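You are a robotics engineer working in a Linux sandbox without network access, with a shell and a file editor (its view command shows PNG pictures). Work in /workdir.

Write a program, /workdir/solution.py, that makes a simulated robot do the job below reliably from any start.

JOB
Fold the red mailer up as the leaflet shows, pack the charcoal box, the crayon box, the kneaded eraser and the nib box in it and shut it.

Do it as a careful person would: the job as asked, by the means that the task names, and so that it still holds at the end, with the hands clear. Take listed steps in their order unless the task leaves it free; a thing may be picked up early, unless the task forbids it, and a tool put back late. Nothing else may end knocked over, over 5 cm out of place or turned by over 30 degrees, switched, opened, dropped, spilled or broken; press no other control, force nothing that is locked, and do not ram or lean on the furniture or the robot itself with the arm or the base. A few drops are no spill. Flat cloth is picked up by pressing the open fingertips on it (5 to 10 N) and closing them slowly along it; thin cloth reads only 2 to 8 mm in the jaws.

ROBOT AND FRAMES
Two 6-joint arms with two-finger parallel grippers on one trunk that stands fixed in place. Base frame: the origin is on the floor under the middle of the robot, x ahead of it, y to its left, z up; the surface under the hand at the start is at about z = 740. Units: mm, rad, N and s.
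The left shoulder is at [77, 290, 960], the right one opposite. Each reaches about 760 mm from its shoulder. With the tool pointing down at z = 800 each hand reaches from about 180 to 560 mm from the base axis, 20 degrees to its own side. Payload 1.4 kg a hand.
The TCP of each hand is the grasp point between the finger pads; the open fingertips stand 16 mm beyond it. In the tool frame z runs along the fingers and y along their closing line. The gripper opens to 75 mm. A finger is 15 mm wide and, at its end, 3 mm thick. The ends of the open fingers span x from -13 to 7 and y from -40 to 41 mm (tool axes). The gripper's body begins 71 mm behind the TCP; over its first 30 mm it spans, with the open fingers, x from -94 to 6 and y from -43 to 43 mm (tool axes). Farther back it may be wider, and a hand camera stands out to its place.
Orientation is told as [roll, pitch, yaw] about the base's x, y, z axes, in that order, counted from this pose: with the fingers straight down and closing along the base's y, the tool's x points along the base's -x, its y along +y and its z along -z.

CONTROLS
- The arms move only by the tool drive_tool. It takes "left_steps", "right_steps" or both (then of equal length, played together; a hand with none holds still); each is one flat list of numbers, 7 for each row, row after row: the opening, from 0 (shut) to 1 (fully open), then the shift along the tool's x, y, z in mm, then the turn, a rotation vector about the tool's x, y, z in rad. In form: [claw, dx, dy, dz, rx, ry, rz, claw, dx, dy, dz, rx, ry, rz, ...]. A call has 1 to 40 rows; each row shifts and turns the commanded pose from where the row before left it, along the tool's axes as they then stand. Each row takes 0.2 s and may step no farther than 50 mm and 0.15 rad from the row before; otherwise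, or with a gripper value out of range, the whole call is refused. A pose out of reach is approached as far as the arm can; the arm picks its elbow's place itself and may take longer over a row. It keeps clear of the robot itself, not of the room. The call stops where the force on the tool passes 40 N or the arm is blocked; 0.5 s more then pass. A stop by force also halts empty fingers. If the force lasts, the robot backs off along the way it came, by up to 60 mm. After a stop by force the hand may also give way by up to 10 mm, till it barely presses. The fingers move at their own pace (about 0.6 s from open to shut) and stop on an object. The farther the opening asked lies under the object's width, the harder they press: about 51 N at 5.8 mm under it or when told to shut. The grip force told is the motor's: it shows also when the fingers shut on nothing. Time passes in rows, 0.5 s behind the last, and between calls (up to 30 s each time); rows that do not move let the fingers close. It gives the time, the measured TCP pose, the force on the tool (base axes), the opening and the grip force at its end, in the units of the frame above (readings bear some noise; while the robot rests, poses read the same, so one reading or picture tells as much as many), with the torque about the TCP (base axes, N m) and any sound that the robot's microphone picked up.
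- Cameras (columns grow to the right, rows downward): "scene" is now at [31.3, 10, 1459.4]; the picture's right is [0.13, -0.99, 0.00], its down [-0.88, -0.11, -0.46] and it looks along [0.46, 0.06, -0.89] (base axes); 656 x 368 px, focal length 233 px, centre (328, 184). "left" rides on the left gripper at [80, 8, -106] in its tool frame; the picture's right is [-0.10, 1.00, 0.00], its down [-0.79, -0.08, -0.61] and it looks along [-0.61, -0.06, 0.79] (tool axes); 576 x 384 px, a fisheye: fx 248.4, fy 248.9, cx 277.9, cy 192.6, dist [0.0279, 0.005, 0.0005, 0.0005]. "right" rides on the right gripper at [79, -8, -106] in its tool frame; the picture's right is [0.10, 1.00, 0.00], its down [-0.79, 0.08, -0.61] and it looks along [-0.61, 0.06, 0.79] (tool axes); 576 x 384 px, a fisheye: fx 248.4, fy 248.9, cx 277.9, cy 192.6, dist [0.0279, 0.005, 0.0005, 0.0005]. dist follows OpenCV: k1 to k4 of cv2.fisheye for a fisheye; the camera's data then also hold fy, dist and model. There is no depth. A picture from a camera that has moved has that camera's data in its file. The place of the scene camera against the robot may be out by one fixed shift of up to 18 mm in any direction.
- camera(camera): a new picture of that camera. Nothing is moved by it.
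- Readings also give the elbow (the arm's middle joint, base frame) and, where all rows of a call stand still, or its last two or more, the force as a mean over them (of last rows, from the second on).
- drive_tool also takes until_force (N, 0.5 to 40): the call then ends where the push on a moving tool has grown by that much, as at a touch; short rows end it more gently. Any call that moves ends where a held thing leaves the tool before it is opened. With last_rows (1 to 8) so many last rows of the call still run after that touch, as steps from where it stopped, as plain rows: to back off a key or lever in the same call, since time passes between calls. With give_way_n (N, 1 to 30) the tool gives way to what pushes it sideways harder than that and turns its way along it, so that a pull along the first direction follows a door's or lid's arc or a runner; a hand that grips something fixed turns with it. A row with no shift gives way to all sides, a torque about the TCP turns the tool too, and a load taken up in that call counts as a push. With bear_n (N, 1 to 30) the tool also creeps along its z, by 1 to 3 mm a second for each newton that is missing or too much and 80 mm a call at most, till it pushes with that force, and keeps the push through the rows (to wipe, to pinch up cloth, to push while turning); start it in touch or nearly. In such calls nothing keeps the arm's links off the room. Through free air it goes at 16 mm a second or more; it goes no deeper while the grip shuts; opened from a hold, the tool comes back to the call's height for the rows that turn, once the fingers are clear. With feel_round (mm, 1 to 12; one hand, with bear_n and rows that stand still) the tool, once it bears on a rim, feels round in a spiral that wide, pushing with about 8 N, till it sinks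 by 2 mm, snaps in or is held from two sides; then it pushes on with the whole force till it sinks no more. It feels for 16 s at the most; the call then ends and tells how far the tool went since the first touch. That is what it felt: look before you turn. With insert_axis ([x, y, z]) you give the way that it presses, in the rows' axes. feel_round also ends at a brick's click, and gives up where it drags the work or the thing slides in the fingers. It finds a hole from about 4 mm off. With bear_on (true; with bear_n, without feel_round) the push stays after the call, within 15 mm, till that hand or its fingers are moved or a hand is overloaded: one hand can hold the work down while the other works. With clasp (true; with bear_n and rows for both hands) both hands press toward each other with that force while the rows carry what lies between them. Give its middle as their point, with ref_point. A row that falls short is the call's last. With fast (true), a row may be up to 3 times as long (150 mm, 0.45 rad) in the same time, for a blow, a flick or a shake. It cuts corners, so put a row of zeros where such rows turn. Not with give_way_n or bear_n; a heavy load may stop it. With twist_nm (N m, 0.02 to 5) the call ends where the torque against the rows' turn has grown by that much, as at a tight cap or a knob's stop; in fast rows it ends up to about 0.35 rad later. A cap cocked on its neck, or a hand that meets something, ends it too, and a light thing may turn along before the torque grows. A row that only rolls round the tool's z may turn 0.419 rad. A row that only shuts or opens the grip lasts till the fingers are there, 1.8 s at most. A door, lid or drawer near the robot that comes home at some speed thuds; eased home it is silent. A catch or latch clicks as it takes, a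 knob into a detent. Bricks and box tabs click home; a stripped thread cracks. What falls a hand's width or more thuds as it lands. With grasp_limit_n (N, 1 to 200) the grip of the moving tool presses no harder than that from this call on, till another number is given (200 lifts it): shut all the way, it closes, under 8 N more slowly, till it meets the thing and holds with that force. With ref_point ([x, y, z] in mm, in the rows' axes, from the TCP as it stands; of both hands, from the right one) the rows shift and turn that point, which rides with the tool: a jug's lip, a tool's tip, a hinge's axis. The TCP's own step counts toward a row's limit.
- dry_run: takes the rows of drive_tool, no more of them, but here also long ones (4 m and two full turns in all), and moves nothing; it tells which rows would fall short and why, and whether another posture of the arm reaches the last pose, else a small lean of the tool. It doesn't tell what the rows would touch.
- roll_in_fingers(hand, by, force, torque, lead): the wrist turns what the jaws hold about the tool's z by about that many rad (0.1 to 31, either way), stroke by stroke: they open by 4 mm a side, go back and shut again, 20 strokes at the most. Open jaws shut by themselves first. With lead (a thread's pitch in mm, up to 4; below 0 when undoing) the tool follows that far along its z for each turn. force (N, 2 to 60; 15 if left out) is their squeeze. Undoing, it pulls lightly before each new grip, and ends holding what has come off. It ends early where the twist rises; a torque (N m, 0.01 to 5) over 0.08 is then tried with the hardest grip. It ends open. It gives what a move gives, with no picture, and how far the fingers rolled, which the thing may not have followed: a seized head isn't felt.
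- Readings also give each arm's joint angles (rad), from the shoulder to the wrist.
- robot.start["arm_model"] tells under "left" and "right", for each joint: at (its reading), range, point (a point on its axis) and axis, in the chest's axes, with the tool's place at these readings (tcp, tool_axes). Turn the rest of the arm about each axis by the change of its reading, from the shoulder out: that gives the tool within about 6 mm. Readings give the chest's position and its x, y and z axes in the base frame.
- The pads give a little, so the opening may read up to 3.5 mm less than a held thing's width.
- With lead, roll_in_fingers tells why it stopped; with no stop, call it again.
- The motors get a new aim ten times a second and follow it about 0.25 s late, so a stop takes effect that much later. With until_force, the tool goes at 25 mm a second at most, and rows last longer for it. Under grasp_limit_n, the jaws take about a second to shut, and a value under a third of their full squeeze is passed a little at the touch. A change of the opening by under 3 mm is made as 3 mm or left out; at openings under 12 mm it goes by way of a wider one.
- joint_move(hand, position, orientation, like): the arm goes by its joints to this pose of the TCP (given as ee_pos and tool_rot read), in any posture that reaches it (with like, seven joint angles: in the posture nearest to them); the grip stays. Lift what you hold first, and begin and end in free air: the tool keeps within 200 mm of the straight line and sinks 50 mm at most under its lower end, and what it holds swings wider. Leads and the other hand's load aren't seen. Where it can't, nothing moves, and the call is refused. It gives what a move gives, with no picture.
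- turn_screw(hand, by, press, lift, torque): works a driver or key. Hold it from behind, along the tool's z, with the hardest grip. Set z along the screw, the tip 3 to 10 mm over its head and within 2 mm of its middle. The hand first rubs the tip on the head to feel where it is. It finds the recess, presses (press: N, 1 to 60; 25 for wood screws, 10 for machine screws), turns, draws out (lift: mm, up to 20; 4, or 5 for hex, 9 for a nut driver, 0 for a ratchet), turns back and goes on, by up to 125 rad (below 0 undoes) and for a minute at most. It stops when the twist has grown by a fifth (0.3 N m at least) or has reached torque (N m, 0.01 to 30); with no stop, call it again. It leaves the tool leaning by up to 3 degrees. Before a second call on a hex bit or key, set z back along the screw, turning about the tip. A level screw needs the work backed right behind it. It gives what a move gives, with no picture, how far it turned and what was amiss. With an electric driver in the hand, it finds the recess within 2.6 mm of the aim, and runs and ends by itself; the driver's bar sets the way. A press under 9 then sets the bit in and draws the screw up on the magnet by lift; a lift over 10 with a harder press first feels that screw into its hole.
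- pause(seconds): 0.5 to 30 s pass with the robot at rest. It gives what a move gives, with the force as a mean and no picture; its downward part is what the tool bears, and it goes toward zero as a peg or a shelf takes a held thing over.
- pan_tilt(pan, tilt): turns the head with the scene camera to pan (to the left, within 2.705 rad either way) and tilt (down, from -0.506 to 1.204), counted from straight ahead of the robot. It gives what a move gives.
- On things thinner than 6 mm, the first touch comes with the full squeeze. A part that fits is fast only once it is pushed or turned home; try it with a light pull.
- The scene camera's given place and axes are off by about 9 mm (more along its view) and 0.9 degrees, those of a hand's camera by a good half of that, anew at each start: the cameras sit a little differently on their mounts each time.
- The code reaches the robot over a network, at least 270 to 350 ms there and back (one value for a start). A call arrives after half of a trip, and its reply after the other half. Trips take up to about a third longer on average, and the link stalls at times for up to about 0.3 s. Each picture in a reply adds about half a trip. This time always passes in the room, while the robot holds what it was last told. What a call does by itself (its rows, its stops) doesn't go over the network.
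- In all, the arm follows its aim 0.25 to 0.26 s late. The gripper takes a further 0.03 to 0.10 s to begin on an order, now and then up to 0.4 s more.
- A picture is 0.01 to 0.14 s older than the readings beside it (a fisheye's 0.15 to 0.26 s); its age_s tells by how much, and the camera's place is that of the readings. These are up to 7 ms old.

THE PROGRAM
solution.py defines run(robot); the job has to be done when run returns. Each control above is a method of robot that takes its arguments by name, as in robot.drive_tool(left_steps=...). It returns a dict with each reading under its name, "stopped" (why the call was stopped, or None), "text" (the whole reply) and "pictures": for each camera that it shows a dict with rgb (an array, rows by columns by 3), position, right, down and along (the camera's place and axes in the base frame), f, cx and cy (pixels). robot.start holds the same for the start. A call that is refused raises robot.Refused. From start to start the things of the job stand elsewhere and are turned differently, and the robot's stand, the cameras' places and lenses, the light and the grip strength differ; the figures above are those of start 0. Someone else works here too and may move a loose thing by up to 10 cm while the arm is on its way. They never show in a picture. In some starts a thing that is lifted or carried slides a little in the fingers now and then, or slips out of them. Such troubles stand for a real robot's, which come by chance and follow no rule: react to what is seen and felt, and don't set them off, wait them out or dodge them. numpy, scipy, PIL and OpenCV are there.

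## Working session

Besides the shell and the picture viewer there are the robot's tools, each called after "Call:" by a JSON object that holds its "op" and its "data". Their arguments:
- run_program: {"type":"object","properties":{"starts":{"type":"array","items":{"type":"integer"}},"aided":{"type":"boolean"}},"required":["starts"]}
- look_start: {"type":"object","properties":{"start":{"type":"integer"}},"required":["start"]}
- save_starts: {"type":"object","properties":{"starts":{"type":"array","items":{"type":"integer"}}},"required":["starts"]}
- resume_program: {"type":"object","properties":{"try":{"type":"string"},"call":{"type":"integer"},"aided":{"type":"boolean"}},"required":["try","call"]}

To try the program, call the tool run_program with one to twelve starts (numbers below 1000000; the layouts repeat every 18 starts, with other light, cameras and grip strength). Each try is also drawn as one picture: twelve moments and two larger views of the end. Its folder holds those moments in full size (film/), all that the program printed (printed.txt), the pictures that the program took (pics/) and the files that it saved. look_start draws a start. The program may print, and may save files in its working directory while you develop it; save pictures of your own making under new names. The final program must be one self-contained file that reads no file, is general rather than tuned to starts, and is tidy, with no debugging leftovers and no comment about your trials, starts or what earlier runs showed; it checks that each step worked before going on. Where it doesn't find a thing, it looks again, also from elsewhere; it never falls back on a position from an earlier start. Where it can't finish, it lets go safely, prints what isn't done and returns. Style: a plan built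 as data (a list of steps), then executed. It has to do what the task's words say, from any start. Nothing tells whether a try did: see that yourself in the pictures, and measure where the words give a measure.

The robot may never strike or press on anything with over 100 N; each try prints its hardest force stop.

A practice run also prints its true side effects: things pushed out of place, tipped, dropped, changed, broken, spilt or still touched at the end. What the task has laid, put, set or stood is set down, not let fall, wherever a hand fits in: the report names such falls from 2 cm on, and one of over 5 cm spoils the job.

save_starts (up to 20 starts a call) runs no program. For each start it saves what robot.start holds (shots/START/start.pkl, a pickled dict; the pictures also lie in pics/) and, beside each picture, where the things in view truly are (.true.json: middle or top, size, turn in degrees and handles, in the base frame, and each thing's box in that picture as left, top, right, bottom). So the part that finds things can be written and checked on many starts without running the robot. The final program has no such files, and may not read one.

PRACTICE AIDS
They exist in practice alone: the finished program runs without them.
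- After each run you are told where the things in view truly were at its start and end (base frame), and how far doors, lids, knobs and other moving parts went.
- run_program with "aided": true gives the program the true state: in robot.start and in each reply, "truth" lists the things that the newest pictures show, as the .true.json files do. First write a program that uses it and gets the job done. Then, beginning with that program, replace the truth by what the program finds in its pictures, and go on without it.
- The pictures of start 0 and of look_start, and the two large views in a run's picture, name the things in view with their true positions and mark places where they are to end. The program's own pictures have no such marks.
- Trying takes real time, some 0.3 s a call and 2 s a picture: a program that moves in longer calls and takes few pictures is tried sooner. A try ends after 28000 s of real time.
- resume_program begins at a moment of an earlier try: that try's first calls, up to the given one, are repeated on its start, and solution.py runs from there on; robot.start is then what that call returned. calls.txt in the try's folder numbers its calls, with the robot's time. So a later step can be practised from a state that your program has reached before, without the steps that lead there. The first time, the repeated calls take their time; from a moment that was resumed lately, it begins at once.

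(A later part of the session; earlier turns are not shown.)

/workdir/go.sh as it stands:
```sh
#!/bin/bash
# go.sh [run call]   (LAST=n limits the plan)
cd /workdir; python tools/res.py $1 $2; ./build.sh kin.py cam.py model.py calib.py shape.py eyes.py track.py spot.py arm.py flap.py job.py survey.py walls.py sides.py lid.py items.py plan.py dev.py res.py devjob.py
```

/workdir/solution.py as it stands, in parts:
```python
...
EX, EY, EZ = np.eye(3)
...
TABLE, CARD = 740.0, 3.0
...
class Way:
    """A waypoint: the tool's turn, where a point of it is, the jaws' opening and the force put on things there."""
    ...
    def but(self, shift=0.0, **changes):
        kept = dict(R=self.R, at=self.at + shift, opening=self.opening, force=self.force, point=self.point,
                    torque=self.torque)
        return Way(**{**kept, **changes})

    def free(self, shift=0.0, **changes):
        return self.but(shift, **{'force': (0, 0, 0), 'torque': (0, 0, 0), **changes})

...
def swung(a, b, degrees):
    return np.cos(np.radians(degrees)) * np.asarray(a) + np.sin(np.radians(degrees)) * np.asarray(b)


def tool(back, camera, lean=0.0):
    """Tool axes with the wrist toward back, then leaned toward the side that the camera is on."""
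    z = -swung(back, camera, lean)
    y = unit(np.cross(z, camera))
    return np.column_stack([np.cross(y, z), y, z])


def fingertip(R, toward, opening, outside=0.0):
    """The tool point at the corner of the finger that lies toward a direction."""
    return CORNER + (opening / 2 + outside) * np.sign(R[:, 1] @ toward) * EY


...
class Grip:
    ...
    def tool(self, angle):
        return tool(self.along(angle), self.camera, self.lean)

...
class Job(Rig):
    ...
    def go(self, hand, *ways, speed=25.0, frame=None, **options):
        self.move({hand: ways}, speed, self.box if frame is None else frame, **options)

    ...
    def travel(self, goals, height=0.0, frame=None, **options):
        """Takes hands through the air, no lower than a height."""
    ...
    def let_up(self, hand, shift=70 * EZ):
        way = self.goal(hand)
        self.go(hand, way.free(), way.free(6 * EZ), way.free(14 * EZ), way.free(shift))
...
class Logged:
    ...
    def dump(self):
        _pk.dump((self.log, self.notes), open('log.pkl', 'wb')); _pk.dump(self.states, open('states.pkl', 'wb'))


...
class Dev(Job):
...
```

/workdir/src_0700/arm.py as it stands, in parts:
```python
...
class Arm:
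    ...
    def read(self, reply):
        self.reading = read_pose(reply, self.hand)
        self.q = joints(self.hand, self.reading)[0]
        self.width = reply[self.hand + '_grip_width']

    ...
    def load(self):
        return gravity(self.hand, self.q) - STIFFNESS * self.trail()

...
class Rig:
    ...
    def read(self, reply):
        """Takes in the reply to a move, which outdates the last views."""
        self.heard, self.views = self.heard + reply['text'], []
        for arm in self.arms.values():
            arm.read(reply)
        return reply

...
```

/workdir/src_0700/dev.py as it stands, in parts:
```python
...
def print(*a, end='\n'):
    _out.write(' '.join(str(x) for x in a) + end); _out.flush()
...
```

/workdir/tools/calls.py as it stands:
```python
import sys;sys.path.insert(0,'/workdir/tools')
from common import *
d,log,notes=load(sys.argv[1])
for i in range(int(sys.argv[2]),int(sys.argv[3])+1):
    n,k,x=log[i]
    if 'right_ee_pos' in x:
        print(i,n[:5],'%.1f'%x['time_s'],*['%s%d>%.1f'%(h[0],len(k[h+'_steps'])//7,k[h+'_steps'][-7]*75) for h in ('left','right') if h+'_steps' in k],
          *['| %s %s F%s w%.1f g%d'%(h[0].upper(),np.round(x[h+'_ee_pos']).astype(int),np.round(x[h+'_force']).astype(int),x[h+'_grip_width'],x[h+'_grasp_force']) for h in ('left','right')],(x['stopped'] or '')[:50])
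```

```bash
cd /workdir && python tools/calls.py 115/104 160 196 | cut -c1-220; python - <<'EOF'
import pickle,numpy as np
np.set_printoptions(suppress=True,linewidth=200,precision=3)
log=pickle.load(open('/workdir/runs/115_start104/log.pkl','rb'))[0]
for i in (162,163,164,165):
    n,k,r=log[i];print(i,n,{a:b for a,b in k.items() if 'steps' not in a});
    if i in(162,165): print(np.array(k['right_steps']).reshape(-1,7))
    print(r['text'])
EOF
```

```text
161 drive 516.1 r12>14.0 | L [341 305 916] F[-2 -1  0] w0.0 g30 | R [ 441 -119  775] F[0 0 2] w14.1 g0 
162 drive 519.2 r11>14.0 | L [341 305 916] F[-2 -1 -1] w0.0 g29 | R [ 441 -122  760] F[-1 -2 22] w12.6 g0 
163 drive 523.4 l16>22.0 | L [394 140 782] F[-2  0  3] w21.9 g0 | R [ 444 -124  760] F[ 0 -2 23] w12.6 g0 
164 drive 529.0 l23>0.0 | L [395 123 770] F[ 1 -1  1] w2.1 g59 | R [ 448 -125  765] F[1 0 0] w14.1 g0 stopped in row 23 (right hand): the force on the t
165 drive 531.5 r7>14.0 | L [395 123 770] F[1 0 0] w2.1 g59 | R [ 448 -125  765] F[1 1 0] w14.1 g0 stopped in row 7 (right hand): the force on the to
166 drive 534.3 l9>22.1 | L [365 147 795] F[ 1 -1 -3] w21.9 g0 | R [ 448 -126  764] F[ 2 -1  2] w13.8 g0 
167 drive 538.5 l16>0.0 | L [341 305 916] F[-2  1 -1] w0.0 g45 | R [ 448 -126  764] F[ 0 -1  1] w13.8 g0 
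168 joint 539.5 | L [341 305 916] F[-2  0 -1] w0.0 g45 | R [ 448 -126  764] F[ 1 -1  1] w13.8 g0 
169 drive 542.1 r8>33.8 | L [341 305 916] F[-1 -1 -1] w0.0 g45 | R [ 439 -159  793] F[ 4 -1 -1] w33.9 g0 
170 drive 545.5 r12>0.0 | L [341 305 916] F[-2 -1 -1] w0.0 g45 | R [ 340 -297  918] F[ 0  1 -1] w0.0 g45 
171 joint 546.5 | L [341 305 916] F[-2  0 -1] w0.0 g45 | R [ 340 -300  918] F[-2  1 -2] w0.0 g45 
175 drive 560.2 r12>14.0 | L [341 305 916] F[-1  0 -1] w0.0 g45 | R [ 440 -133  775] F[-1  0  0] w14.1 g0 
176 drive 563.3 r11>14.0 | L [341 305 916] F[-3  0  0] w0.0 g45 | R [ 440 -135  761] F[-1 -2 24] w12.6 g0 
177 drive 567.5 l16>22.0 | L [415 133 782] F[-1  0  3] w21.9 g0 | R [ 443 -136  761] F[ 0 -1 20] w12.9 g0 
178 drive 572.7 l23>0.0 | L [419 116 772] F[ 0 -1  1] w2.1 g59 | R [ 447 -137  766] F[ 1  0 -1] w14.1 g0 stopped in row 21 (right hand): the force on the t
179 drive 575.2 r7>14.0 | L [420 116 772] F[-1  0  1] w2.1 g59 | R [ 447 -137  766] F[ 1  0 -1] w14.1 g0 stopped in row 7 (right hand): the force on the to
180 drive 578.1 l9>22.1 | L [389 140 796] F[ 0 -2 -4] w21.9 g0 | R [ 447 -137  765] F[ 0 -2  2] w13.8 g0 
181 drive 582.2 l16>0.0 | L [340 304 917] F[-3  0  0] w0.0 g45 | R [ 447 -137  765] F[1 0 2] w13.8 g0 
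182 joint 583.3 | L [340 304 916] F[-3 -1 -2] w0.0 g44 | R [ 447 -137  765] F[1 0 2] w13.8 g0 
183 drive 586.0 r8>33.8 | L [340 304 916] F[-2 -1  0] w0.0 g44 | R [ 439 -169  793] F[ 3  0 -2] w33.9 g0 
184 drive 589.3 r12>0.0 | L [340 304 916] F[-2 -1 -1] w0.0 g44 | R [ 340 -296  917] F[3 0 0] w0.0 g44 
185 joint 590.3 | L [340 304 916] F[-2 -1 -1] w0.0 g44 | R [ 338 -299  918] F[2 0 0] w0.0 g44 
189 drive 605.0 r12>14.0 | L [340 304 916] F[-2 -1  0] w0.0 g44 | R [ 442 -139  777] F[0 0 0] w14.1 g0 
190 drive 608.0 r11>14.0 | L [340 304 916] F[-2  0  0] w0.0 g45 | R [ 441 -143  761] F[ 0  1 18] w12.9 g0 
191 drive 612.1 l16>22.0 | L [374 115 781] F[0 0 2] w21.9 g0 | R [ 444 -144  762] F[ 0  2 19] w12.6 g0 
192 drive 616.3 l22>0.0 | L [380  95 769] F[ 0 -1  0] w2.1 g58 | R [ 447 -142  766] F[0 1 1] w14.1 g0 stopped in row 16 (right hand): the force on the t
193 drive 618.7 r7>14.0 | L [380  95 769] F[ 1 -1  0] w2.1 g59 | R [ 447 -142  767] F[0 0 1] w14.1 g0 stopped in row 7 (right hand): the force on the to
194 drive 621.7 l9>22.1 | L [358 123 797] F[ 2 -1 -2] w21.9 g0 | R [ 447 -143  766] F[ 1 -1  3] w13.8 g0 
195 drive 625.9 l16>0.0 | L [340 306 917] F[-1  0 -1] w0.0 g45 | R [ 447 -143  766] F[0 0 1] w13.8 g0 
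196 joint 626.9 | L [340 306 917] F[-2  0  0] w0.0 g44 | R [ 447 -143  766] F[ 0 -1  1] w13.8 g0 
162 drive_tool {}
[[  0.187   0.449  -2.494   1.97   -0.     -0.     -0.   ]
 [  0.187   0.253  -2.431   1.949  -0.     -0.     -0.001]
 [  0.187   0.058  -2.37    1.93   -0.     -0.001  -0.001]
 [  0.187  -0.138  -2.311   1.913  -0.     -0.001  -0.001]
 [  0.187   5.968 -12.546   2.33    0.05    0.009   0.004]
 [  0.187   6.193 -13.063   2.476   0.055   0.009   0.006]
 [  0.187   6.465 -10.929   2.621   0.043   0.012   0.006]
 [  0.187   6.352 -10.712   2.722   0.043   0.013   0.004]
 [  0.187   6.391 -10.572   2.887   0.043   0.013   0.003]
 [  0.187   7.475 -10.766   3.257   0.043   0.014   0.002]
 [  0.187   6.268 -10.233   3.204   0.042   0.013   0.   ]]
time_s: 519.2
left_ee_pos: [341.3, 304.9, 915.9]
left_tool_rot: [0.016, -0.004, -0.019]
left_force: [-2.2, -0.7, -1.4]
left_moment: [0.0, -0.01, 0.02]
left_grip_width: 0.0
left_grasp_force: 29.7
left_joint angles: [-0.005, 0.227, 0.0, 1.827, 1.082, 1.585, -0.024]
left_elbow: [139.9, 300.0, 1217.1]
right_ee_pos: [441.2, -122.4, 760.2]
right_tool_rot: [0.864, -0.175, 0.012]
right_force: [-1.0, -1.5, 22.2]
right_moment: [0.07, -0.12, -0.05]
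right_grip_width: 12.6
right_grasp_force: 0.1
right_joint angles: [0.126, 0.859, 0.0, 1.789, 0.194, 0.735, 0.168]
right_elbow: [278.2, -272.1, 1131.9]
right joints allow a turn about the tool's z of: [1.92, -2.269]
chest position: [-0.4, 0.1, 960.0]
chest axes: [[1.0, 0.0, 0.0003], [0.0, 1.0, -0.0001], [-0.0003, 0.0001, 1.0]]
head pan, tilt: [-0.002, 1.049]
163 drive_tool {}
time_s: 523.4
left_ee_pos: [394.2, 140.5, 782.2]
left_tool_rot: [-0.915, -0.384, 0.593]
left_force: [-1.5, 0.2, 3.1]
left_moment: [0.03, 0.03, 0.01]
left_grip_width: 21.9
left_grasp_force: 0.0
left_joint angles: [0.183, 0.548, 0.0, 2.628, -0.939, 1.155, 0.791]
left_elbow: [214.9, 271.0, 1185.1]
right_ee_pos: [444.4, -124.5, 760.3]
right_tool_rot: [0.855, -0.189, 0.014]
right_force: [-0.4, -1.8, 23.1]
right_moment: [-0.12, -0.1, 0.11]
right_grip_width: 12.6
right_grasp_force: 0.0
right_joint angles: [0.122, 0.857, 0.0, 1.785, 0.19, 0.742, 0.161]
right_elbow: [278.0, -273.2, 1133.1]
left joints allow a turn about the tool's z of: [2.967, -1.222]
chest position: [-0.4, 0.1, 960.0]
chest axes: [[1.0, 0.0, 0.0003], [0.0, 1.0, -0.0001], [-0.0003, 0.0001, 1.0]]
head pan, tilt: [-0.002, 1.049]
164 drive_tool {}
time_s: 529.0
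left_ee_pos: [394.9, 122.8, 769.9]
left_tool_rot: [-0.927, -0.4, 0.63]
left_force: [0.8, -0.8, 0.6]
left_moment: [0.0, 0.02, 0.09]
left_grip_width: 2.1
left_grasp_force: 59.1
left_joint angles: [0.262, 0.634, 0.0, 2.627, -1.066, 1.244, 0.859]
left_elbow: [229.9, 253.9, 1173.0]
right_ee_pos: [447.9, -125.2, 764.9]
right_tool_rot: [0.871, -0.203, 0.011]
right_force: [0.7, 0.5, -0.2]
right_moment: [0.05, -0.05, 0.01]
right_grip_width: 14.1
right_grasp_force: 0.0
right_joint angles: [0.115, 0.852, 0.0, 1.782, 0.187, 0.728, 0.155]
right_elbow: [276.9, -275.1, 1134.0]
left joints allow a turn about the tool's z of: [2.967, -1.047]
chest position: [-0.1, 0.0, 960.0]
chest axes: [[1.0, 0.0, 0.0], [0.0, 1.0, 0.0], [0.0, 0.0, 1.0]]
head pan, tilt: [-0.002, 1.049]
stops so far: 1, the hardest at 40 N
stopped in row 23 (right hand): the force on the tool passed its limit at 40 N (the readings are from after the stop); the commanded pose is now the measured one
165 drive_tool {}
[[  0.187  17.689 -15.185   8.358   0.05    0.04    0.03 ]
 [  0.187   6.735 -10.048   3.468   0.038   0.013   0.019]
 [  0.187   6.69  -10.092   3.574   0.037   0.014   0.01 ]
 [  0.187   6.701  -9.84    3.672   0.037   0.014   0.009]
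 [  0.187   6.708  -9.579   3.763   0.036   0.015   0.008]
 [  0.187   8.653  -9.803   4.07    0.036   0.018   0.009]
 [  0.187   6.607  -9.018   3.907   0.035   0.015   0.006]]
time_s: 531.5
left_ee_pos: [395.3, 123.3, 770.0]
left_tool_rot: [-0.927, -0.4, 0.634]
left_force: [0.8, 0.0, -0.4]
left_moment: [-0.03, -0.03, 0.06]
left_grip_width: 2.1
left_grasp_force: 59.3
left_joint angles: [0.26, 0.634, 0.0, 2.627, -1.066, 1.246, 0.859]
left_elbow: [230.0, 255.1, 1173.0]
right_ee_pos: [448.1, -124.9, 764.6]
right_tool_rot: [0.871, -0.202, 0.003]
right_force: [0.9, 1.0, -0.3]
right_moment: [0.04, -0.05, -0.01]
right_grip_width: 14.1
right_grasp_force: 0.1
right_joint angles: [0.115, 0.85, 0.0, 1.787, 0.176, 0.73, 0.166]
right_elbow: [276.9, -275.1, 1134.0]
right joints allow a turn about the tool's z of: [1.92, -2.269]
chest position: [-0.1, 0.0, 960.0]
chest axes: [[1.0, 0.0, 0.0], [0.0, 1.0, 0.0], [0.0, 0.0, 1.0]]
head pan, tilt: [-0.002, 1.049]
stops so far: 2, the hardest at 40 N
stopped in row 7 (right hand): the force on the tool passed its limit at 40 N (the readings are from after the stop); the commanded pose is now the measured one
```

```bash
cd /workdir && python - <<'EOF'
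import pickle,numpy as np,glob,re,os
np.set_printoptions(suppress=True,linewidth=200,precision=2)
for d in sorted(glob.glob('runs/*_start*')):
    k=int(d[5:8])
    if k<85 or not os.path.exists(d+'/log.pkl'): continue
    try: log=pickle.load(open(d+'/log.pkl','rb'))[0]
    except Exception: continue
    out=open(d+'/out.txt').read();steps=[(int(a),b) for a,b in re.findall(r'== (\d+) (.*?) t=',out)]
    first=steps[0][0]-(0 if steps[0][0]==0 else 3) if steps else 0
    for i,(n,kw,r) in enumerate(log):
        w=r.get('stopped') or ''
        if '40 N' in w:
            h=re.search(r'\((\w+) hand',w).group(1);p=[l[2] for l in log[:i] if 'time_s' in l[2] and h+'_force' in l[2]][-1]
            st=[b for a,b in steps if a<=i+first][-1:]
            print(d[5:],i+first,st[0][:22] if st else '',h[0],'row',re.search(r'row (\d+)',w).group(1),'/',max(len(v)//7 for a,v in kw.items() if 'steps' in a),'own' if h+'_steps' in kw else 'oth','w',p[h+'_grip_width'],'F',round(p[h+'_force'][2]),np.array(r[h+'_tool_rot']))
EOF
grep -n "def hold_floor" -A9 src_0733/walls.py src_1130/walls.py src_1630/walls.py src_2215/walls.py | grep "Way\|R = "
```

```text
087_start13 227 raise the back wall r row 1 / 15 oth w 12.5 F 21 [ 0.88 -0.1  -0.04]
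087_start13 445 roll the left wall in l row 7 / 11 own w 8.6 F 1 [ 0.02 -0.59  0.02]
088_start9 31  r row 8 / 8 own w 73.6 F 22 [ 0.06 -0.39  0.21]
092_start1 312 roll the first side wa r row 5 / 8 oth w 2.6 F 13 [ 0.07 -0.6   1.52]
092_start11 183 raise the back wall r row 11 / 11 own w 14.0 F 1 [ 0.83 -0.25  0.03]
092_start14 304 roll the first side wa r row 6 / 26 oth w 2.5 F 17 [ 0.03 -0.68  1.58]
094_start21 269 roll the first side wa r row 3 / 26 oth w 2.5 F 12 [-0.02 -0.63  1.56]
094_start22 156 raise the back wall r row 1 / 15 oth w 12.6 F 20 [ 0.87 -0.25  0.  ]
094_start28 159 raise the back wall r row 21 / 24 oth w 12.6 F 21 [ 0.85 -0.2   0.02]
094_start31 341 roll the second side w l row 6 / 26 oth w 2.5 F 14 [-0.07 -0.59 -1.51]
098_start50 165 raise the back wall r row 21 / 23 oth w 12.5 F 22 [ 0.9  -0.17  0.01]
098_start50 178 raise the back wall r row 21 / 23 oth w 12.5 F 22 [ 0.91 -0.15  0.03]
098_start51 303 roll the first side wa l row 9 / 26 oth w 2.7 F 14 [-0.07 -0.68 -1.5 ]
099_start42 230 roll the first side wa r row 3 / 27 oth w 2.7 F 11 [ 0.06 -0.57  1.48]
099_start42 232 roll the first side wa r row 5 / 24 oth w 2.7 F 17 [ 0.05 -0.57  1.48]
099_start46 137 raise the back wall r row 11 / 11 own w 13.9 F 1 [ 0.86 -0.19  0.02]
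099_start50 312 roll the second side w l row 7 / 26 oth w 2.6 F 13 [ 0.03 -0.62 -1.59]
104_start68 165 raise the back wall r row 23 / 23 oth w 12.8 F 21 [ 0.89 -0.18  0.02]
104_start68 166 raise the back wall r row 7 / 7 own w 14.1 F 0 [ 0.89 -0.18  0.02]
104_start70 163 raise the back wall r row 11 / 11 own w 13.9 F 2 [ 0.83 -0.2   0.01]
105_start58 130 lift the front wall's  r row 7 / 19 own w 47.5 F 22 [-0.65 -0.13  0.3 ]
105_start64 159 raise the back wall r row 21 / 24 oth w 12.6 F 21 [ 0.85 -0.2   0.07]
105_start64 162 raise the back wall r row 11 / 26 oth w 12.6 F 16 [ 0.86 -0.19  0.05]
105_start64 163 raise the back wall r row 7 / 7 own w 14.0 F 4 [ 0.85 -0.19  0.05]
105_start73 284 roll the first side wa r row 6 / 26 oth w 2.4 F 14 [ 0.07 -0.6   1.51]
105_start76 298 roll the first side wa r row 9 / 26 oth w 2.6 F 16 [-0.07 -0.67  1.65]
105_start77 140 raise the back wall r row 11 / 11 own w 14.0 F 1 [ 0.9  -0.21 -0.02]
115_start104 164 raise the back wall r row 23 / 23 oth w 12.6 F 23 [ 0.87 -0.2   0.01]
115_start104 165 raise the back wall r row 7 / 7 own w 14.1 F 0 [ 0.87 -0.2   0.  ]
115_start104 178 raise the back wall r row 21 / 23 oth w 12.9 F 20 [ 0.88 -0.2   0.04]
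115_start104 179 raise the back wall r row 7 / 7 own w 14.1 F -1 [ 0.88 -0.19  0.04]
115_start104 192 raise the back wall r row 16 / 22 oth w 12.6 F 19 [ 0.89 -0.2   0.08]
115_start104 193 raise the back wall r row 7 / 7 own w 14.1 F 1 [ 0.89 -0.19  0.07]
115_start104 206 raise the back wall r row 23 / 23 oth w 12.9 F 20 [ 0.89 -0.21  0.1 ]
115_start104 207 raise the back wall r row 7 / 7 own w 14.1 F 0 [ 0.88 -0.2   0.09]
115_start104 230 raise the back wall r row 21 / 22 oth w 12.6 F 19 [ 0.88 -0.2   0.01]
115_start104 231 raise the back wall r row 7 / 7 own w 14.1 F -1 [ 0.87 -0.2   0.01]
src_1130/walls.py-111-    R = tool(swung(-EY, EZ, 43), -EX, 15)
src_1130/walls.py-112-    way, last = Way(R, (0, y, CARD), 14, -20 * EZ, fingertip(R, -EZ, 14, 2.5)), job.goal('right')
src_1630/walls.py-124-    R = tool(swung(-EY, EZ, 43), -EX, 15)
src_1630/walls.py-125-    way, last = Way(R, (0, y, CARD), 14, -20 * EZ, fingertip(R, -EZ, 14, 2.5)), job.goal('right')
src_2215/walls.py-124-    R = tool(swung(-EY, EZ, 43), -EX, 15)
src_2215/walls.py-125-    way, last = Way(R, (0, y, CARD), 14, -20 * EZ, fingertip(R, -EZ, 14, 2.5)), job.goal('right')
```

```bash
cd /workdir && LAST=9 ./go.sh 115/104 160 && cat >> solution.py <<'EOF'

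def run(robot):
    robot=Logged(robot);job=Dev(robot)
    try:
        for tag,at,op,slope in (('card14',(0,0,CARD),14,43),('card14b',(20,0,CARD),14,43),('card0',(0,0,CARD),0,43),('card0 steep',(0,0,CARD),0,70),('card14 steep',(0,0,CARD),14,70),('table14',(0,-150,0),14,60)):
            R = tool(swung(-EY, EZ, slope), -EX, 15)
            way=Way(R, at, op, -12 * EZ, fingertip(R, -EZ, op, 2.5))
            job.travel({'right': [way.free(70 * EZ), way.free(10 * EZ)]}, 60)
            job.go('right', way.free(-3 * EZ), way, speed=4)
            print(tag,end=': ')
            try:
                for f in range(14,31,2):
                    job.go('right',*[way.but(force=-f*EZ)]*4)
                    print('%d>%.0f'%(f,robot.log[-1][2]['right_force'][2]),end=' ')
                print('no stop');job.let_up('right')
            except Trouble as t: print('STOP at',f,str(t)[20:90]);job.let_up('right')
    except Exception: print(traceback.format_exc()[-1200:])
    finally: robot.dump()
EOF
```

```text
(no output)
```

Call:
{"op": "resume_program", "data": {"try": "115_start104", "call": 160}}

```text
start 104: the program ran to its end; ended at 637 s after 63 calls; force stops 2, the hardest at 40 N; side effects: none; picture: runs/116_start104/film.png
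truly, at the start (base frame, mm): red mailer middle [431.0, -78.0, 741.0], turned -97.0 degrees; charcoal box middle [469.0, 217.0, 748.0], turned 41.0 degrees; red mailer inside top [435.0, -79.0, 743.0], turned -97.0 degrees; crayon box middle [454.0, -370.0, 748.0], turned -86.0 degrees; kneaded eraser middle [350.0, 185.0, 748.0], turned -41.0 degrees; nib box middle [304.0, -335.0, 748.0], turned 71.0 degrees; red mailer right front ear middle [341.0, -186.0, 741.0], turned to -0.0 degrees (shut 90.0, open 0.0); red mailer right inner wall middle [410.0, -261.0, 741.0], turned to 0.0 degrees (shut 90.0, open 0.0); red mailer right wall top middle [413.0, -232.0, 741.0], turned to -0.0 degrees (shut 90.0, open 0.0); red mailer right outer wall middle [417.0, -202.0, 741.0], turned to -0.0 degrees (shut 90.0, open 0.0); red mailer left front ear middle [368.0, 47.0, 741.0], turned to -0.0 degrees (shut 90.0, open 0.0); red mailer front wall middle [354.0, -69.0, 741.0], turned to 0.0 degrees (shut 90.0, open 0.0); red mailer left outer wall middle [445.0, 46.0, 741.0], turned to -0.0 degrees (shut 90.0, open 0.0); red mailer right back ear middle [494.0, -203.0, 741.0], turned to 0.0 degrees (shut 90.0, open 0.0); red mailer left wall top middle [448.0, 76.0, 741.0], turned to -0.0 degrees (shut 90.0, open 0.0); red mailer left inner wall middle [452.0, 105.0, 741.0], turned to 0.0 degrees (shut 90.0, open 0.0)
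truly, at the end (base frame, mm): red mailer middle [437.0, -104.0, 742.0], turned 10.0 degrees; charcoal box middle [502.0, 283.0, 748.0], turned -30.0 degrees; red mailer inside top [437.0, -100.0, 743.0], turned 10.0 degrees; crayon box middle [462.0, -379.0, 748.0], turned 0.0 degrees; kneaded eraser middle [384.0, 305.0, 748.0], turned 1.0 degrees; nib box middle [268.0, -427.0, 748.0], turned 74.0 degrees; red mailer front wall middle [451.0, -180.0, 749.0], turned to 16.2 degrees (shut 90.0, open 0.0); red mailer right front ear middle [562.0, -155.0, 761.0], turned to 34.7 degrees (shut 90.0, open 0.0); red mailer left front ear middle [335.0, -199.0, 748.0], turned to -0.2 degrees (shut 90.0, open 0.0); red mailer left outer wall middle [314.0, -126.0, 742.0], turned to 0.5 degrees (shut 90.0, open 0.0); red mailer right outer wall middle [560.0, -82.0, 742.0], turned to 0.0 degrees (shut 90.0, open 0.0); red mailer left wall top middle [285.0, -131.0, 742.0], turned to 0.2 degrees (shut 90.0, open 0.0); red mailer right wall top middle [590.0, -77.0, 742.0], turned to 0.1 degrees (shut 90.0, open 0.0); red mailer tuck flap middle [398.0, 116.0, 755.0], turned to 33.7 degrees (shut 90.0, open 0.0); red mailer back wall middle [424.0, -27.0, 741.0], turned to 0.0 degrees (shut 90.0, open 0.0); red mailer left inner wall middle [256.0, -137.0, 742.0], turned to 0.2 degrees (shut 90.0, open 0.0)
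truly, parts that move: red mailer right front ear turns from 90 (shut) to 0 (open) degrees: -0 at the start, -0 to 68.1 on the way, 34.7 at the end; red mailer right inner wall turns from 90 (shut) to 0 (open) degrees: 0 at the start, 0 to 0.2 on the way, 0.1 at the end; red mailer right wall top turns from 90 (shut) to 0 (open) degrees: -0 at the start, -0 to 0.3 on the way, 0.1 at the end; red mailer right outer wall turns from 90 (shut) to 0 (open) degrees: -0 at the start, -0 to 0.8 on the way, 0 at the end; red mailer left front ear turns from 90 (shut) to 0 (open) degrees: -0 at the start, -0.2 to -0 on the way, -0.2 at the end; red mailer front wall turns from 90 (shut) to 0 (open) degrees: 0 at the start, 0 to 17.1 on the way, 16.2 at the end; red mailer left outer wall turns from 90 (shut) to 0 (open) degrees: -0 at the start, -0 to 0.8 on the way, 0.5 at the end; red mailer right back ear turns from 90 (shut) to 0 (open) degrees: 0 at the start, 0 to 0.4 on the way, 0.4 at the end
```

```bash
cd /workdir; cat runs/116_start104/out.txt; cat src/sides.py
```

```text
card14: 14>14 16>18 18>21 20>20  167 TEXT ['stopped in row 4 (right hand): the force on the tool passed its limit at 40']
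STOP at 22 : stopped in row 4 (right hand): the force on the tool passed its limi
card14b: 14>16 16>19 18>16  174 TEXT ['stopped in row 3 (right hand): the force on the tool passed its limit at 40']
STOP at 20 : stopped in row 3 (right hand): the force on the tool passed its limi
card0: 14>15 16>19 18>22 20>24 22>25 24>28 26>29 28>31 30>33 no stop
card0 steep: 14>18 16>19 18>23 20>25 22>27 24>28 26>30 28>32 30>34 no stop
card14 steep: 14>19 16>22 18>23 20>26 22>28 24>29 26>31 28>33 30>36 no stop
table14: 14>16 16>16 18>21 20>23 22>26 24>27 26>29 28>31 30>34 no stop
HOLD_DEPTH, CARRY_ANGLE = 24.0, 72.0
WORKER, TAG = {-1: 'left', 1: 'right'}, {-1: ' L', 1: ' R'}


def leaning(s, outward, frontward):
    """Tool axes with the camera toward the box's front, the wrist leaned toward side s and toward the front."""
    return tool(swung(EZ, s * EX, outward), -EY, frontward)


def carry(job, grip, path):
    """Pinches the front wall and slides the box along a path by it."""
    pinch(job, grip, HOLD_DEPTH)
    if not pinched(job, grip.hand):
        raise Trouble('the front wall was missed')
    way = grip.way(max(CARRY_ANGLE, job.angles['front']), HOLD_DEPTH).but(EZ)
    job.move({grip.hand: [way.carried(box) for box in [job.box] + path]}, 14)
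    job.box = path[-1]


def turn_round(job):
    """Turns the box by its front wall toward the robot, as far as one grip allows."""
    path = slide(job.box, job.facing(), 1.0)

    def reach(grip):
        easy = [grip.ease(box, [job.angles['front'], CARRY_ANGLE]) > 0.2 for box in [job.box] + path]
        return np.cumprod(easy).sum() - 1
    grip = easiest((reach(g) - g.lean / 100, g) for g in grips('front'))
    carry(job, grip, path[:reach(grip)])
    let_go(job, grip, job.angles['front'], HOLD_DEPTH)


def holding(s):
    return Grip(WORKER[-s], 'front', (-s * 60, -51.6), 52.1, s, 36)


def can_hold(job, s):
    return min(holding(s).ease(box, [job.angles['front'], CARRY_ANGLE], HOLD_DEPTH)
               for box in [job.box] + slide(job.box, job.facing(), 1.0)) > 0.08 and job.lies_at(job.facing(), 110, 30)


def hold_front(job, s):
    """For work on side s, the other hand takes the front wall, sets the box straight and bears down on it."""
    grip = holding(s)
    if job.holder == grip.hand:
        return
    release_front(job)
    if not can_hold(job, s):
        turn_round(job)
        job.look()
    carry(job, grip, slide(job.box, job.facing(), 1.0))
    rest = job.angles['front']
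    job.go(grip.hand, grip.way(max(CARRY_ANGLE, rest), HOLD_DEPTH, press=6),
           grip.way(np.clip(rest, 83, 90), HOLD_DEPTH, press=12, torque=100 * (rest < 80)), speed=6)
    job.holder, job.front_rest, job.angles['front'] = grip.hand, min(rest, 90), 90
    if not pinched(job, grip.hand):
        raise Trouble('the front wall slipped out of the fingers')
    job.look()


def release_front(job, *creases):
    if job.holder:
        s = SIDE[job.holder]
        grip, job.holder, job.angles['front'] = holding(s), None, job.front_rest
        job.go(grip.hand, grip.way(job.front_rest, HOLD_DEPTH, press=4), speed=6)
        let_go(job, grip, job.front_rest, HOLD_DEPTH)
        job.go(grip.hand, job.goal(grip.hand).but([-s * 90, -20, 20]), speed=40)
        job.look('front', *creases)


def set_straight(job):
    if not job.lies_at(job.facing(), 15, 7):
        hold_front(job, 1)
    release_front(job)


def fold_ear(job, s, wall):
    """Pushes an ear of the front or back wall far in with a fingertip, so that it springs back to square."""
    hand, name, back = WORKER[s], wall + ' ear' + TAG[s], wall == 'back'

    def way(angle, share=1.0, radius=31.0):
        t = back * np.interp(angle, (20, 100), (0, 1))
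        T = frames({**job.angles, name: angle, 'back': (1 - t) * job.angles['back'] + t * 90})[name]
        return Way(tool(swung(EZ, -EY, 4 * back + 20 * t), -s * EX, -30),
                   apply(T, (s * (94.8 + radius), 75 if back else -75, -4)), 0,
                   share * (55 / radius * T[:3, 2] - 1.5 * t * EZ), CORNER)
    hold_front(job, s)
    start = way(job.angles[name] - 22, 0)
    job.travel({hand: [start.but([s * 25, 0, 45]), start]}, 70)
    most = 154 if back else 143
    job.go(hand, *[way(angle) for angle in np.linspace(job.angles[name] + 15, most, 8)], *[way(most)] * 16, speed=8)
    job.note('ear', hand)
    job.angles[name] = 82
    job.go(hand, way(115, 0.5), way(90, 0.1), way(60, 0), way(60, 0).but([s * 25, 0, 45]), speed=10)


def side_way(s, outer, roll, radius, opening, outward, share=1.0):
    """The finger on the inner half of a side wall that is raised and rolled by these angles."""
    tag = TAG[s]
    T = frames({'outer' + tag: outer, 'top' + tag: roll / 2, 'inner' + tag: roll / 2})['inner' + tag]
    at = apply(T, (s * (158.2 + radius), np.interp(roll, (60, 120), (-20, -10)), -CARD / 2))
    R = leaning(s, outward, np.interp(outer, (25, 70), (0, 38)))
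    point = fingertip(R, -s * EX, opening, 2.5) if radius < 50 else fingertip(R, -s * EX, opening, 4.5) - 18 * EZ
    return Way(R, at, opening, share * 110 / radius * (T[:3, 2] + s * T[:3, 0] * (roll > 110)), point)


def get_under(job, s):
    """Tips the box to get a finger under a side wall that lies flat."""
    hand, holder = WORKER[s], WORKER[-s]
    under = side_way(s, 6, 7, 50, 0, 45, 0)
    job.travel({hand: [under.but([s * 32, 0, 50]), under.but([s * 32, 0, 8])]}, 70)
    held, crease = job.goal(holder), pose(None, -s * 98.2 * EX)
    tipped = held.free().carried(crease @ pose(turn(-s * 0.125 * EY)) @ inv(crease))
    job.move({hand: [under.but(s * 32 * EX)] * 3 + [under], holder: [held.free(), tipped]}, 5, job.box)
    job.move({hand: [side_way(s, 14, 14, 50, 0, 45, 0.3)], holder: [held.free(), held]}, 5, job.box)
    job.go(hand, side_way(s, 30, 20, 50, 0, 45, 0.5), speed=9)


def raise_side(job, s):
    """Folds a side wall up and its inner half over, from flat or from where it has sprung back to."""
    hand, outer = WORKER[s], job.angles['outer' + TAG[s]]

    def outside(x, outward, opening, push=0.0):
        R = leaning(s, outward, 38 - outward / 3)
        return Way(R, (s * x, -12, 35), opening, -s * push * EX, fingertip(R, s * EX, opening))
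    if outer > 25 and job.misses[roll_in, s]:
        job.travel({hand: [outside(190, 45, 62).but(30 * EZ), outside(190, 45, 62)]}, 70)
        job.go(hand, outside(110, 45, 62), *[outside(99, *k, 4) for k in ((45, 62), (20, 46), (0, 41))], speed=6)
    else:
        if outer > 25:
            start = side_way(s, outer - 15, 0, 34, 0, 45, 0)
            job.travel({hand: [start.but([s * 45, 0, 30]), start.but(s * 45 * EX), start]}, 70)
        else:
            get_under(job, s)
        job.go(hand, side_way(s, 47, 22, 34, 0, 35, 0.4), side_way(s, 66, 22, 35, 0, 15, 0.4),
               side_way(s, 88, 24, 36, 10, 0, 0.5), speed=9)
        job.go(hand, *[side_way(s, 90, roll, 37, gap, 0) for roll, gap in ((60, 45), (95, 54), (125, 50))], speed=5)
    job.angles['outer' + TAG[s]] = 90
    job.note('up', hand, hand, 'scene')


def roll_in(job, s):
    """Rolls the inner wall over the ears and squeezes it, low down, till its tab drops into the slot."""
    hand, tag = WORKER[s], TAG[s]
    job.misses[roll_in, s] += 1
    narrower = min(38, job.goal(hand).opening - 9)
    job.go(hand, side_way(s, 90, 150, 37, narrower, 0), side_way(s, 90, 168, 37, 26, 0), speed=5)
    job.angles.update({'top' + tag: 78, 'inner' + tag: 102, 'front': 90, 'back': 87})
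    job.note('168', hand)

    def astride(z, opening, press=0.0):
        return Way(leaning(s, 0, 38), (s * 94.7, -13, z), opening, -press * EZ, CORNER)
    job.go(hand, *[astride(14, 16, -2).but(-3 * s * EX)] * 2, *[astride(14, 0, -2)] * 3, speed=3)
    for opening in (8.5, 9.2, 7.8):
        job.go(hand, *[astride(15, 15)] * 2, *[astride(31, 15)] * 2, *[astride(29, opening)] * 4,
               astride(27, opening, 12), *[astride(21, opening, 17)] * 3, astride(19, opening), speed=4)
        job.note('stroke', hand)
        if 'click' in job.heard:
            break
    job.go(hand, *[astride(19, 32)] * 3, astride(72, 32).but(-5 * EY), astride(80, 32).but([s * 60, -20, 0]),
           speed=14)
    job.note('off', hand)


def press_home(job, s):
    """Presses on the top of a rolled side wall, so that its tab sits deep in the slot."""
    hand = WORKER[s]

    def way(z, press=0.0):
        return Way(leaning(s, 0, 31), (s * 92, -16, z), 0, -press * EZ, CORNER)
    job.travel({hand: [way(75).but([s * 60, -20, 0]), way(72)]}, 75)
    job.go(hand, way(62), way(53), *[way(54, 22)] * 2, speed=4)
    job.note('pressed', hand)
    job.go(hand, way(56), way(68), way(75).but([s * 60, -20, 0]))
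    job.angles.update({'top' + TAG[s]: 90, 'inner' + TAG[s]: 90})


def square_back(job, s):
    """Nudges the back wall upright from behind, so that its ears lie low enough for the side wall to roll over."""
    def way(x, y):
        return Way(tool(EZ, s * EX, 50), (s * x, y, 95), 0, point=CORNER)
    behind = apply(frames(job.angles)['lid'], (0, 145, 0))[1] + 32
    job.travel({WORKER[s]: [way(170, -20), way(170, behind), way(113, behind)]}, 95)
    job.go(WORKER[s], way(113, 40), way(113, 40), speed=6)
    job.note('square', WORKER[s], 'scene', WORKER[s])
    job.angles['back'] = 88
    job.go(WORKER[s], way(115, 88), way(170, 90), way(170, -20))


def fold_side(job):
    """Rolls a side wall in; one whose wing is bent comes second, when the back wall is held upright."""
    s = min({-1, 1} - job.clicked, key=lambda s: (max(job.angles['wing' + TAG[s]], 7), s))
    outer, *others = [name + TAG[s] for name in ('outer', 'top', 'wing')]

    def caught():
        return job.angles[outer] > 78 and job.misses[roll_in, s] > (0 if 'click' in job.heard else 2)
    hold_front(job, s)
    job.go(WORKER[-s], holding(s).way(90, HOLD_DEPTH, press=12, torque=100))
    if not caught():
        if job.angles['back'] < 87 and not job.clicked:
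            square_back(job, s)
            job.look('back')
        raise_side(job, s)
        job.heard = ''
        roll_in(job, s)
    if 'click' not in job.heard:
        job.look(outer, *others)
    if job.angles[outer] > 78:
        press_home(job, s)
        job.look(outer, *others)
    if caught():
        job.clicked.add(s)
        job.latched.update({name + TAG[s]: 90.0 for name in ('outer', 'top', 'inner', 'front ear', 'back ear')})
        job.angles.update(job.latched)
        job.front_rest = 88
```

```bash
cd /workdir && grep -l "left the tool" runs/*/out.txt | tr '\n' ' '; grep -h "left the tool" runs/0[5-9]*/out.txt | cut -c1-150 | head -8; sed -i "s/way, last = Way(R, (0, y, CARD), 14, -20 \* EZ, fingertip(R, -EZ, 14, 2.5)), job.goal('right')/way, last = Way(R, (0, y, CARD), 0, -20 * EZ, fingertip(R, -EZ, 0, 2.5)), job.goal('right')/" src/walls.py && grep -n "way, last" src/walls.py && LAST=9 ./go.sh 115/104 160
```

```text
runs/027_start1/out.txt runs/034_start1/out.txt runs/035_start1/out.txt runs/036_start1/out.txt runs/050_start1/out.txt runs/065_start1/out.txt runs/066_start1/out.txt runs/067_start1/out.txt runs/070_start1/out.txt runs/072_start1/out.txt runs/077_start1/out.txt runs/079_start16/out.txt runs/079_start4/out.txt runs/079_start9/out.txt runs/086_start9/out.txt runs/087_start13/out.txt runs/087_start16/out.txt runs/087_start3/out.txt runs/087_start4/out.txt runs/087_start8/out.txt runs/090_start13/out.txt runs/091_start13/out.txt runs/092_start0/out.txt runs/092_start11/out.txt runs/092_start14/out.txt runs/092_start15/out.txt runs/092_start17/out.txt runs/092_start5/out.txt runs/092_start6/out.txt runs/094_start22/out.txt runs/094_start24/out.txt runs/094_start26/out.txt runs/094_start28/out.txt runs/094_start31/out.txt runs/094_start34/out.txt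 runs/096_start24/out.txt runs/098_start36/out.txt runs/098_start37/out.txt runs/098_start38/out.txt runs/098_start39/out.txt runs/098_start41/out.txt runs/098_start43/out.txt runs/098_start45/out.txt runs/098_start47/out.txt runs/098_start50/out.txt runs/098_start52/out.txt runs/099_start38/out.txt runs/099_start40/out.txt runs/099_start42/out.txt runs/099_start46/out.txt runs/099_start48/out.txt runs/099_start49/out.txt runs/099_start50/out.txt runs/099_start53/out.txt runs/099_start56/out.txt runs/104_start57/out.txt runs/104_start61/out.txt runs/104_start65/out.txt runs/104_start66/out.txt runs/104_start68/out.txt runs/104_start70/out.txt runs/104_start71/out.txt runs/104_start72/out.txt runs/105_start60/out.txt runs/105_start64/out.txt runs/105_start67/out.txt runs/105_start72/out.txt runs/105_start73/out.txt runs/105_start74/out.txt runs/105_start75/out.txt runs/105_start76/out.txt runs/105_start77/out.txt runs/105_start78/out.txt TEXT ['stopped in row 5 (left hand): the held thing left the tool; the commanded pose is now the measured onetime_s: 409.8']
TEXT ['stopped in row 6 (right hand): the held thing left the tool; the commanded pose is now the measured one']
TEXT ['stopped in row 8 (right hand): the held thing left the tool; the commanded pose is now the measured onetime_s: 833.3']
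TEXT ['stopped in row 7 (left hand): the held thing left the tool; the commanded pose is now the measured one']
TEXT ['stopped in row 2 (right hand): the held thing left the tool; the commanded pose is now the measured one']
TEXT ['stopped in row 9 (right hand): the held thing left the tool; the commanded pose is now the measured onetime_s: 780.7']
TEXT ['stopped in row 6 (right hand): the held thing left the tool; the commanded pose is now the measured onetime_s: 823.7', 'stopped in row 4 (right
 244 TEXT ['stopped in row 15 (left hand): the held thing left the tool; the commanded ', 'heard: click']
130:    way, last = Way(R, (0, y, CARD), 0, -20 * EZ, fingertip(R, -EZ, 0, 2.5)), job.goal('right')
```

Call:
{"op": "resume_program", "data": {"try": "115_start104", "call": 160}}

```text
start 104: the program ran to its end; ended at 995 s after 104 calls; force stops 0; side effects: none; picture: runs/117_start104/film.png
truly, at the start (base frame, mm): red mailer middle [431.0, -78.0, 741.0], turned -97.0 degrees; charcoal box middle [469.0, 217.0, 748.0], turned 41.0 degrees; red mailer inside top [435.0, -79.0, 743.0], turned -97.0 degrees; crayon box middle [454.0, -370.0, 748.0], turned -86.0 degrees; kneaded eraser middle [350.0, 185.0, 748.0], turned -41.0 degrees; nib box middle [304.0, -335.0, 748.0], turned 71.0 degrees; red mailer right front ear middle [341.0, -186.0, 741.0], turned to -0.0 degrees (shut 90.0, open 0.0); red mailer right inner wall middle [410.0, -261.0, 741.0], turned to 0.0 degrees (shut 90.0, open 0.0); red mailer right wall top middle [413.0, -232.0, 741.0], turned to -0.0 degrees (shut 90.0, open 0.0); red mailer right outer wall middle [417.0, -202.0, 741.0], turned to -0.0 degrees (shut 90.0, open 0.0); red mailer left front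 ear middle [368.0, 47.0, 741.0], turned to -0.0 degrees (shut 90.0, open 0.0); red mailer front wall middle [354.0, -69.0, 741.0], turned to 0.0 degrees (shut 90.0, open 0.0); red mailer left outer wall middle [445.0, 46.0, 741.0], turned to -0.0 degrees (shut 90.0, open 0.0); red mailer right back ear middle [494.0, -203.0, 741.0], turned to 0.0 degrees (shut 90.0, open 0.0); red mailer left wall top middle [448.0, 76.0, 741.0], turned to -0.0 degrees (shut 90.0, open 0.0); red mailer left inner wall middle [452.0, 105.0, 741.0], turned to 0.0 degrees (shut 90.0, open 0.0)
truly, at the end (base frame, mm): red mailer middle [430.0, -402.0, 757.0], turned -57.0 degrees; charcoal box middle [502.0, 283.0, 748.0], turned -30.0 degrees; red mailer inside top [433.0, -400.0, 759.0], turned -57.0 degrees; crayon box middle [477.0, -377.0, 748.0], turned 2.0 degrees; kneaded eraser middle [384.0, 305.0, 748.0], turned 1.0 degrees; nib box middle [268.0, -427.0, 748.0], turned 74.0 degrees; red mailer left lid wing middle [442.0, -268.0, 856.0], turned to 0.1 degrees (shut 90.0, open 0.0); red mailer left outer wall middle [362.0, -296.0, 758.0], turned to 0.8 degrees (shut 90.0, open 0.0); red mailer left wall top middle [346.0, -271.0, 758.0], turned to 1.1 degrees (shut 90.0, open 0.0); red mailer left back ear middle [421.0, -269.0, 780.0], turned to -13.0 degrees (shut 90.0, open 0.0); red mailer left front ear middle [303.0, -344.0, 765.0], turned to 0.0 degrees (shut 90.0, open 0.0); red mailer left inner wall middle [331.0, -247.0, 760.0], turned to 1.2 degrees (shut 90.0, open 0.0); red mailer lid middle [499.0, -357.0, 856.0], turned to -0.9 degrees (shut 90.0, open 0.0); red mailer tuck flap middle [519.0, -345.0, 925.0], turned to -1.8 degrees (shut 90.0, open 0.0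); red mailer back wall middle [480.0, -370.0, 783.0], turned to 72.9 degrees (shut 90.0, open 0.0); red mailer front wall middle [365.0, -443.0, 765.0], turned to 17.7 degrees (shut 90.0, open 0.0)
truly, parts that move: red mailer right front ear turns from 90 (shut) to 0 (open) degrees: -0 at the start, -0 to 36 on the way, 35.7 at the end; red mailer right inner wall turns from 90 (shut) to 0 (open) degrees: 0 at the start, 0 to 0 on the way, 0 at the end; red mailer right wall top turns from 90 (shut) to 0 (open) degrees: -0 at the start, -0 to 0.7 on the way, 0.7 at the end; red mailer right outer wall turns from 90 (shut) to 0 (open) degrees: -0 at the start, -0 to 3.2 on the way, 1 at the end; red mailer left front ear turns from 90 (shut) to 0 (open) degrees: -0 at the start, -0 to -0 on the way, 0 at the end; red mailer front wall turns from 90 (shut) to 0 (open) degrees: 0 at the start, 0 to 17.9 on the way, 17.7 at the end; red mailer left outer wall turns from 90 (shut) to 0 (open) degrees: -0 at the start, -0 to 3.3 on the way, 0.8 at the end; red mailer right back ear turns from 90 (shut) to 0 (open) degrees: 0 at the start, -28.1 to 0.4 on the way, -12.4 at the end
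```

```bash
cd /workdir; cat runs/117_start104/out.txt; python tools/calls.py 117/104 0 28 | cut -c1-200
```

```text
 163 look q 0.93 moved [0 0 0] 
== 163 raise the back wall t=510
 167 taken l off [5 2 0] F [ 0 -1 -1] w 2.1
 168 drawn l off [8 7 2] F [-1 -2  5] w 2.1
 176 look q 0.87 moved [-3 -5  1] {'back': 42, 'tuck': 5}
 178 under l off [-2  3 -5] F [ 0 -1 -1] w 0.0
 179 110 l off [-2  1 -4] F [ 0 -4 -1] w 0.0
 181 164 l off [-4  5  9] F [  1  -9 -19] w 0.0
 201 look q 0.32 moved [0 0 0] {'back': 84, 'lid': 0, 'tuck': 5, 'back ear L': 0, 'back ear R': 0}
raise the back wall: the mailer is not seen clearly
    ['<lambda>:2143', 'look:2258', 'look:976']
== 207 raise the back wall t=747
 214 look q 0.76 moved [ -61 -270  -64] {'front': 13, 'back': 66, 'lid': 1, 'tuck': -2, 'back ear L': -15, 'back ear R': -8, 'wing R': 6}
== 214 raise the back wall t=781
raise the back wall: the left hand cannot reach far enough
    ['<lambda>:2076', 'raise_back:1375', 'travel:1022', 'move:2233']
 225 look q 0.78 moved [-1 -4 -5] {'back': 63, 'lid': 8, 'tuck': -8, 'front ear L': 10, 'back ear L': -10, 'wing L': 3, 'front ear R': 39, 'back ear R': -3, 'outer R': 18, 'top R': -3, 'inner R': -3}
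== 225 raise the back wall t=823
raise the back wall: the left hand cannot reach far enough
    ['<lambda>:2076', 'raise_back:1375', 'travel:1022', 'move:2233']
 236 look q 0.78 moved [ 1 -2 -3] {'back': 62, 'lid': 10, 'tuck': -9, 'back ear L': -9, 'back ear R': -2}
== 236 raise the back wall t=878
raise the back wall: the left hand cannot reach far enough
    ['<lambda>:2076', 'raise_back:1375', 'travel:1022', 'move:2233']
 247 look q 0.78 moved [4 1 0] {'back': 62, 'lid': 10, 'tuck': -9, 'back ear L': -8, 'back ear R': -2}
== 247 raise the back wall t=921
raise the back wall: the left hand cannot reach far enough
    ['<lambda>:2076', 'raise_back:1375', 'travel:1022', 'move:2233']
 258 look q 0.79 moved [3 2 1] {'back': 60, 'lid': 13, 'tuck': -11, 'back ear L': -7, 'back ear R': -1}
FAILED raise the back wall
cpu 339
0 start 510.5 | L [341 305 916] F[-2  0  0] w0.0 g29 | R [ 341 -298  917] F[3 0 0] w0.0 g33 
4 drive 515.9 r12>0.0 | L [341 305 916] F[-2  0  0] w0.0 g29 | R [ 441 -124  770] F[-2  0  2] w0.0 g33 
5 drive 519.1 r11>0.0 | L [341 305 916] F[-2  0 -1] w0.0 g29 | R [ 440 -125  755] F[ 0  0 21] w0.0 g33 
6 drive 523.3 l16>22.0 | L [395 141 783] F[-2  2  3] w21.9 g0 | R [ 440 -125  755] F[ 0  1 21] w0.0 g34 
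7 drive 528.8 l23>0.0 | L [393 118 771] F[ 2  2 -1] w2.1 g58 | R [ 440 -124  755] F[ 0  0 22] w0.0 g34 
8 drive 535.0 l26>0.0 | L [430 -72 938] F[-1  7 -6] w2.1 g59 | R [ 440 -124  755] F[ 0  1 21] w0.0 g34 
9 drive 538.1 l11>0.0 | L [407  45 905] F[ 3 -2  2] w2.1 g59 | R [ 440 -124  755] F[ 1 -1 21] w0.0 g34 
10 drive 541.9 r14>0.0 | L [408  43 906] F[ 3 -2  1] w2.1 g59 | R [ 450 -159  768] F[-3  1  1] w0.0 g33 
11 drive 544.8 r10>0.0 | L [408  42 906] F[ 4 -4 -4] w2.1 g58 | R [ 450 -161  756] F[ 2  2 21] w0.0 g33 
12 drive 549.9 l15>40.0 | L [387 140 887] F[ 0 -2  3] w39.9 g0 | R [ 450 -161  756] F[ 0  1 19] w0.0 g33 
13 drive 553.8 l15>0.0 | L [339 303 916] F[-3 -1  0] w0.0 g45 | R [ 450 -161  756] F[-1  1 21] w0.0 g34 
14 joint 554.9 | L [340 305 916] F[-3 -1 -1] w0.0 g45 | R [ 450 -161  756] F[ 0  1 20] w0.0 g34 
17 drive 562.6 l14>0.0 | L [390 112 774] F[1 0 2] w0.0 g45 | R [ 450 -161  756] F[-2  2 20] w0.0 g34 
18 drive 565.6 l11>0.0 | L [414 -20 774] F[ 0  2 -4] w0.0 g45 | R [ 450 -161  756] F[ 0  2 20] w0.0 g33 
19 drive 569.0 l12>0.0 | L [424 -73 800] F[-3  6  2] w0.0 g45 | R [ 450 -161  756] F[ 0  0 20] w0.0 g34 
20 drive 571.6 l9>0.0 | L [426 -99 783] F[-5 10 18] w0.0 g44 | R [ 450 -161  755] F[ 0  2 18] w0.0 g34 
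21 pause 584.4 | L [ 426 -100  782] F[-3  9 17] w0.0 g45 | R [ 450 -161  755] F[-1  0 21] w0.0 g33 
22 drive 589.1 l19>0.0 | L [411  20 805] F[ 2 -1 -1] w0.0 g44 | R [ 450 -161  755] F[-1  0 22] w0.0 g33 
23 drive 592.4 r12>0.0 | L [411  20 805] F[ 2 -2 -1] w0.0 g45 | R [ 460 -208  820] F[-1  1 -2] w0.0 g34 
24 drive 596.7 l16>0.0 r16>0.0 | L [341 304 917] F[-3 -2  0] w0.0 g45 | R [ 340 -295  916] F[ 3 -1  0] w0.0 g34 
25 joint 597.7 | L [341 304 917] F[-2  0 -1] w0.0 g45 | R [ 340 -295  916] F[ 3 -1 -1] w0.0 g34 
26 joint 598.7 | L [341 304 917] F[-1 -1  0] w0.0 g45 | R [ 339 -295  916] F[1 0 0] w0.0 g34 
```

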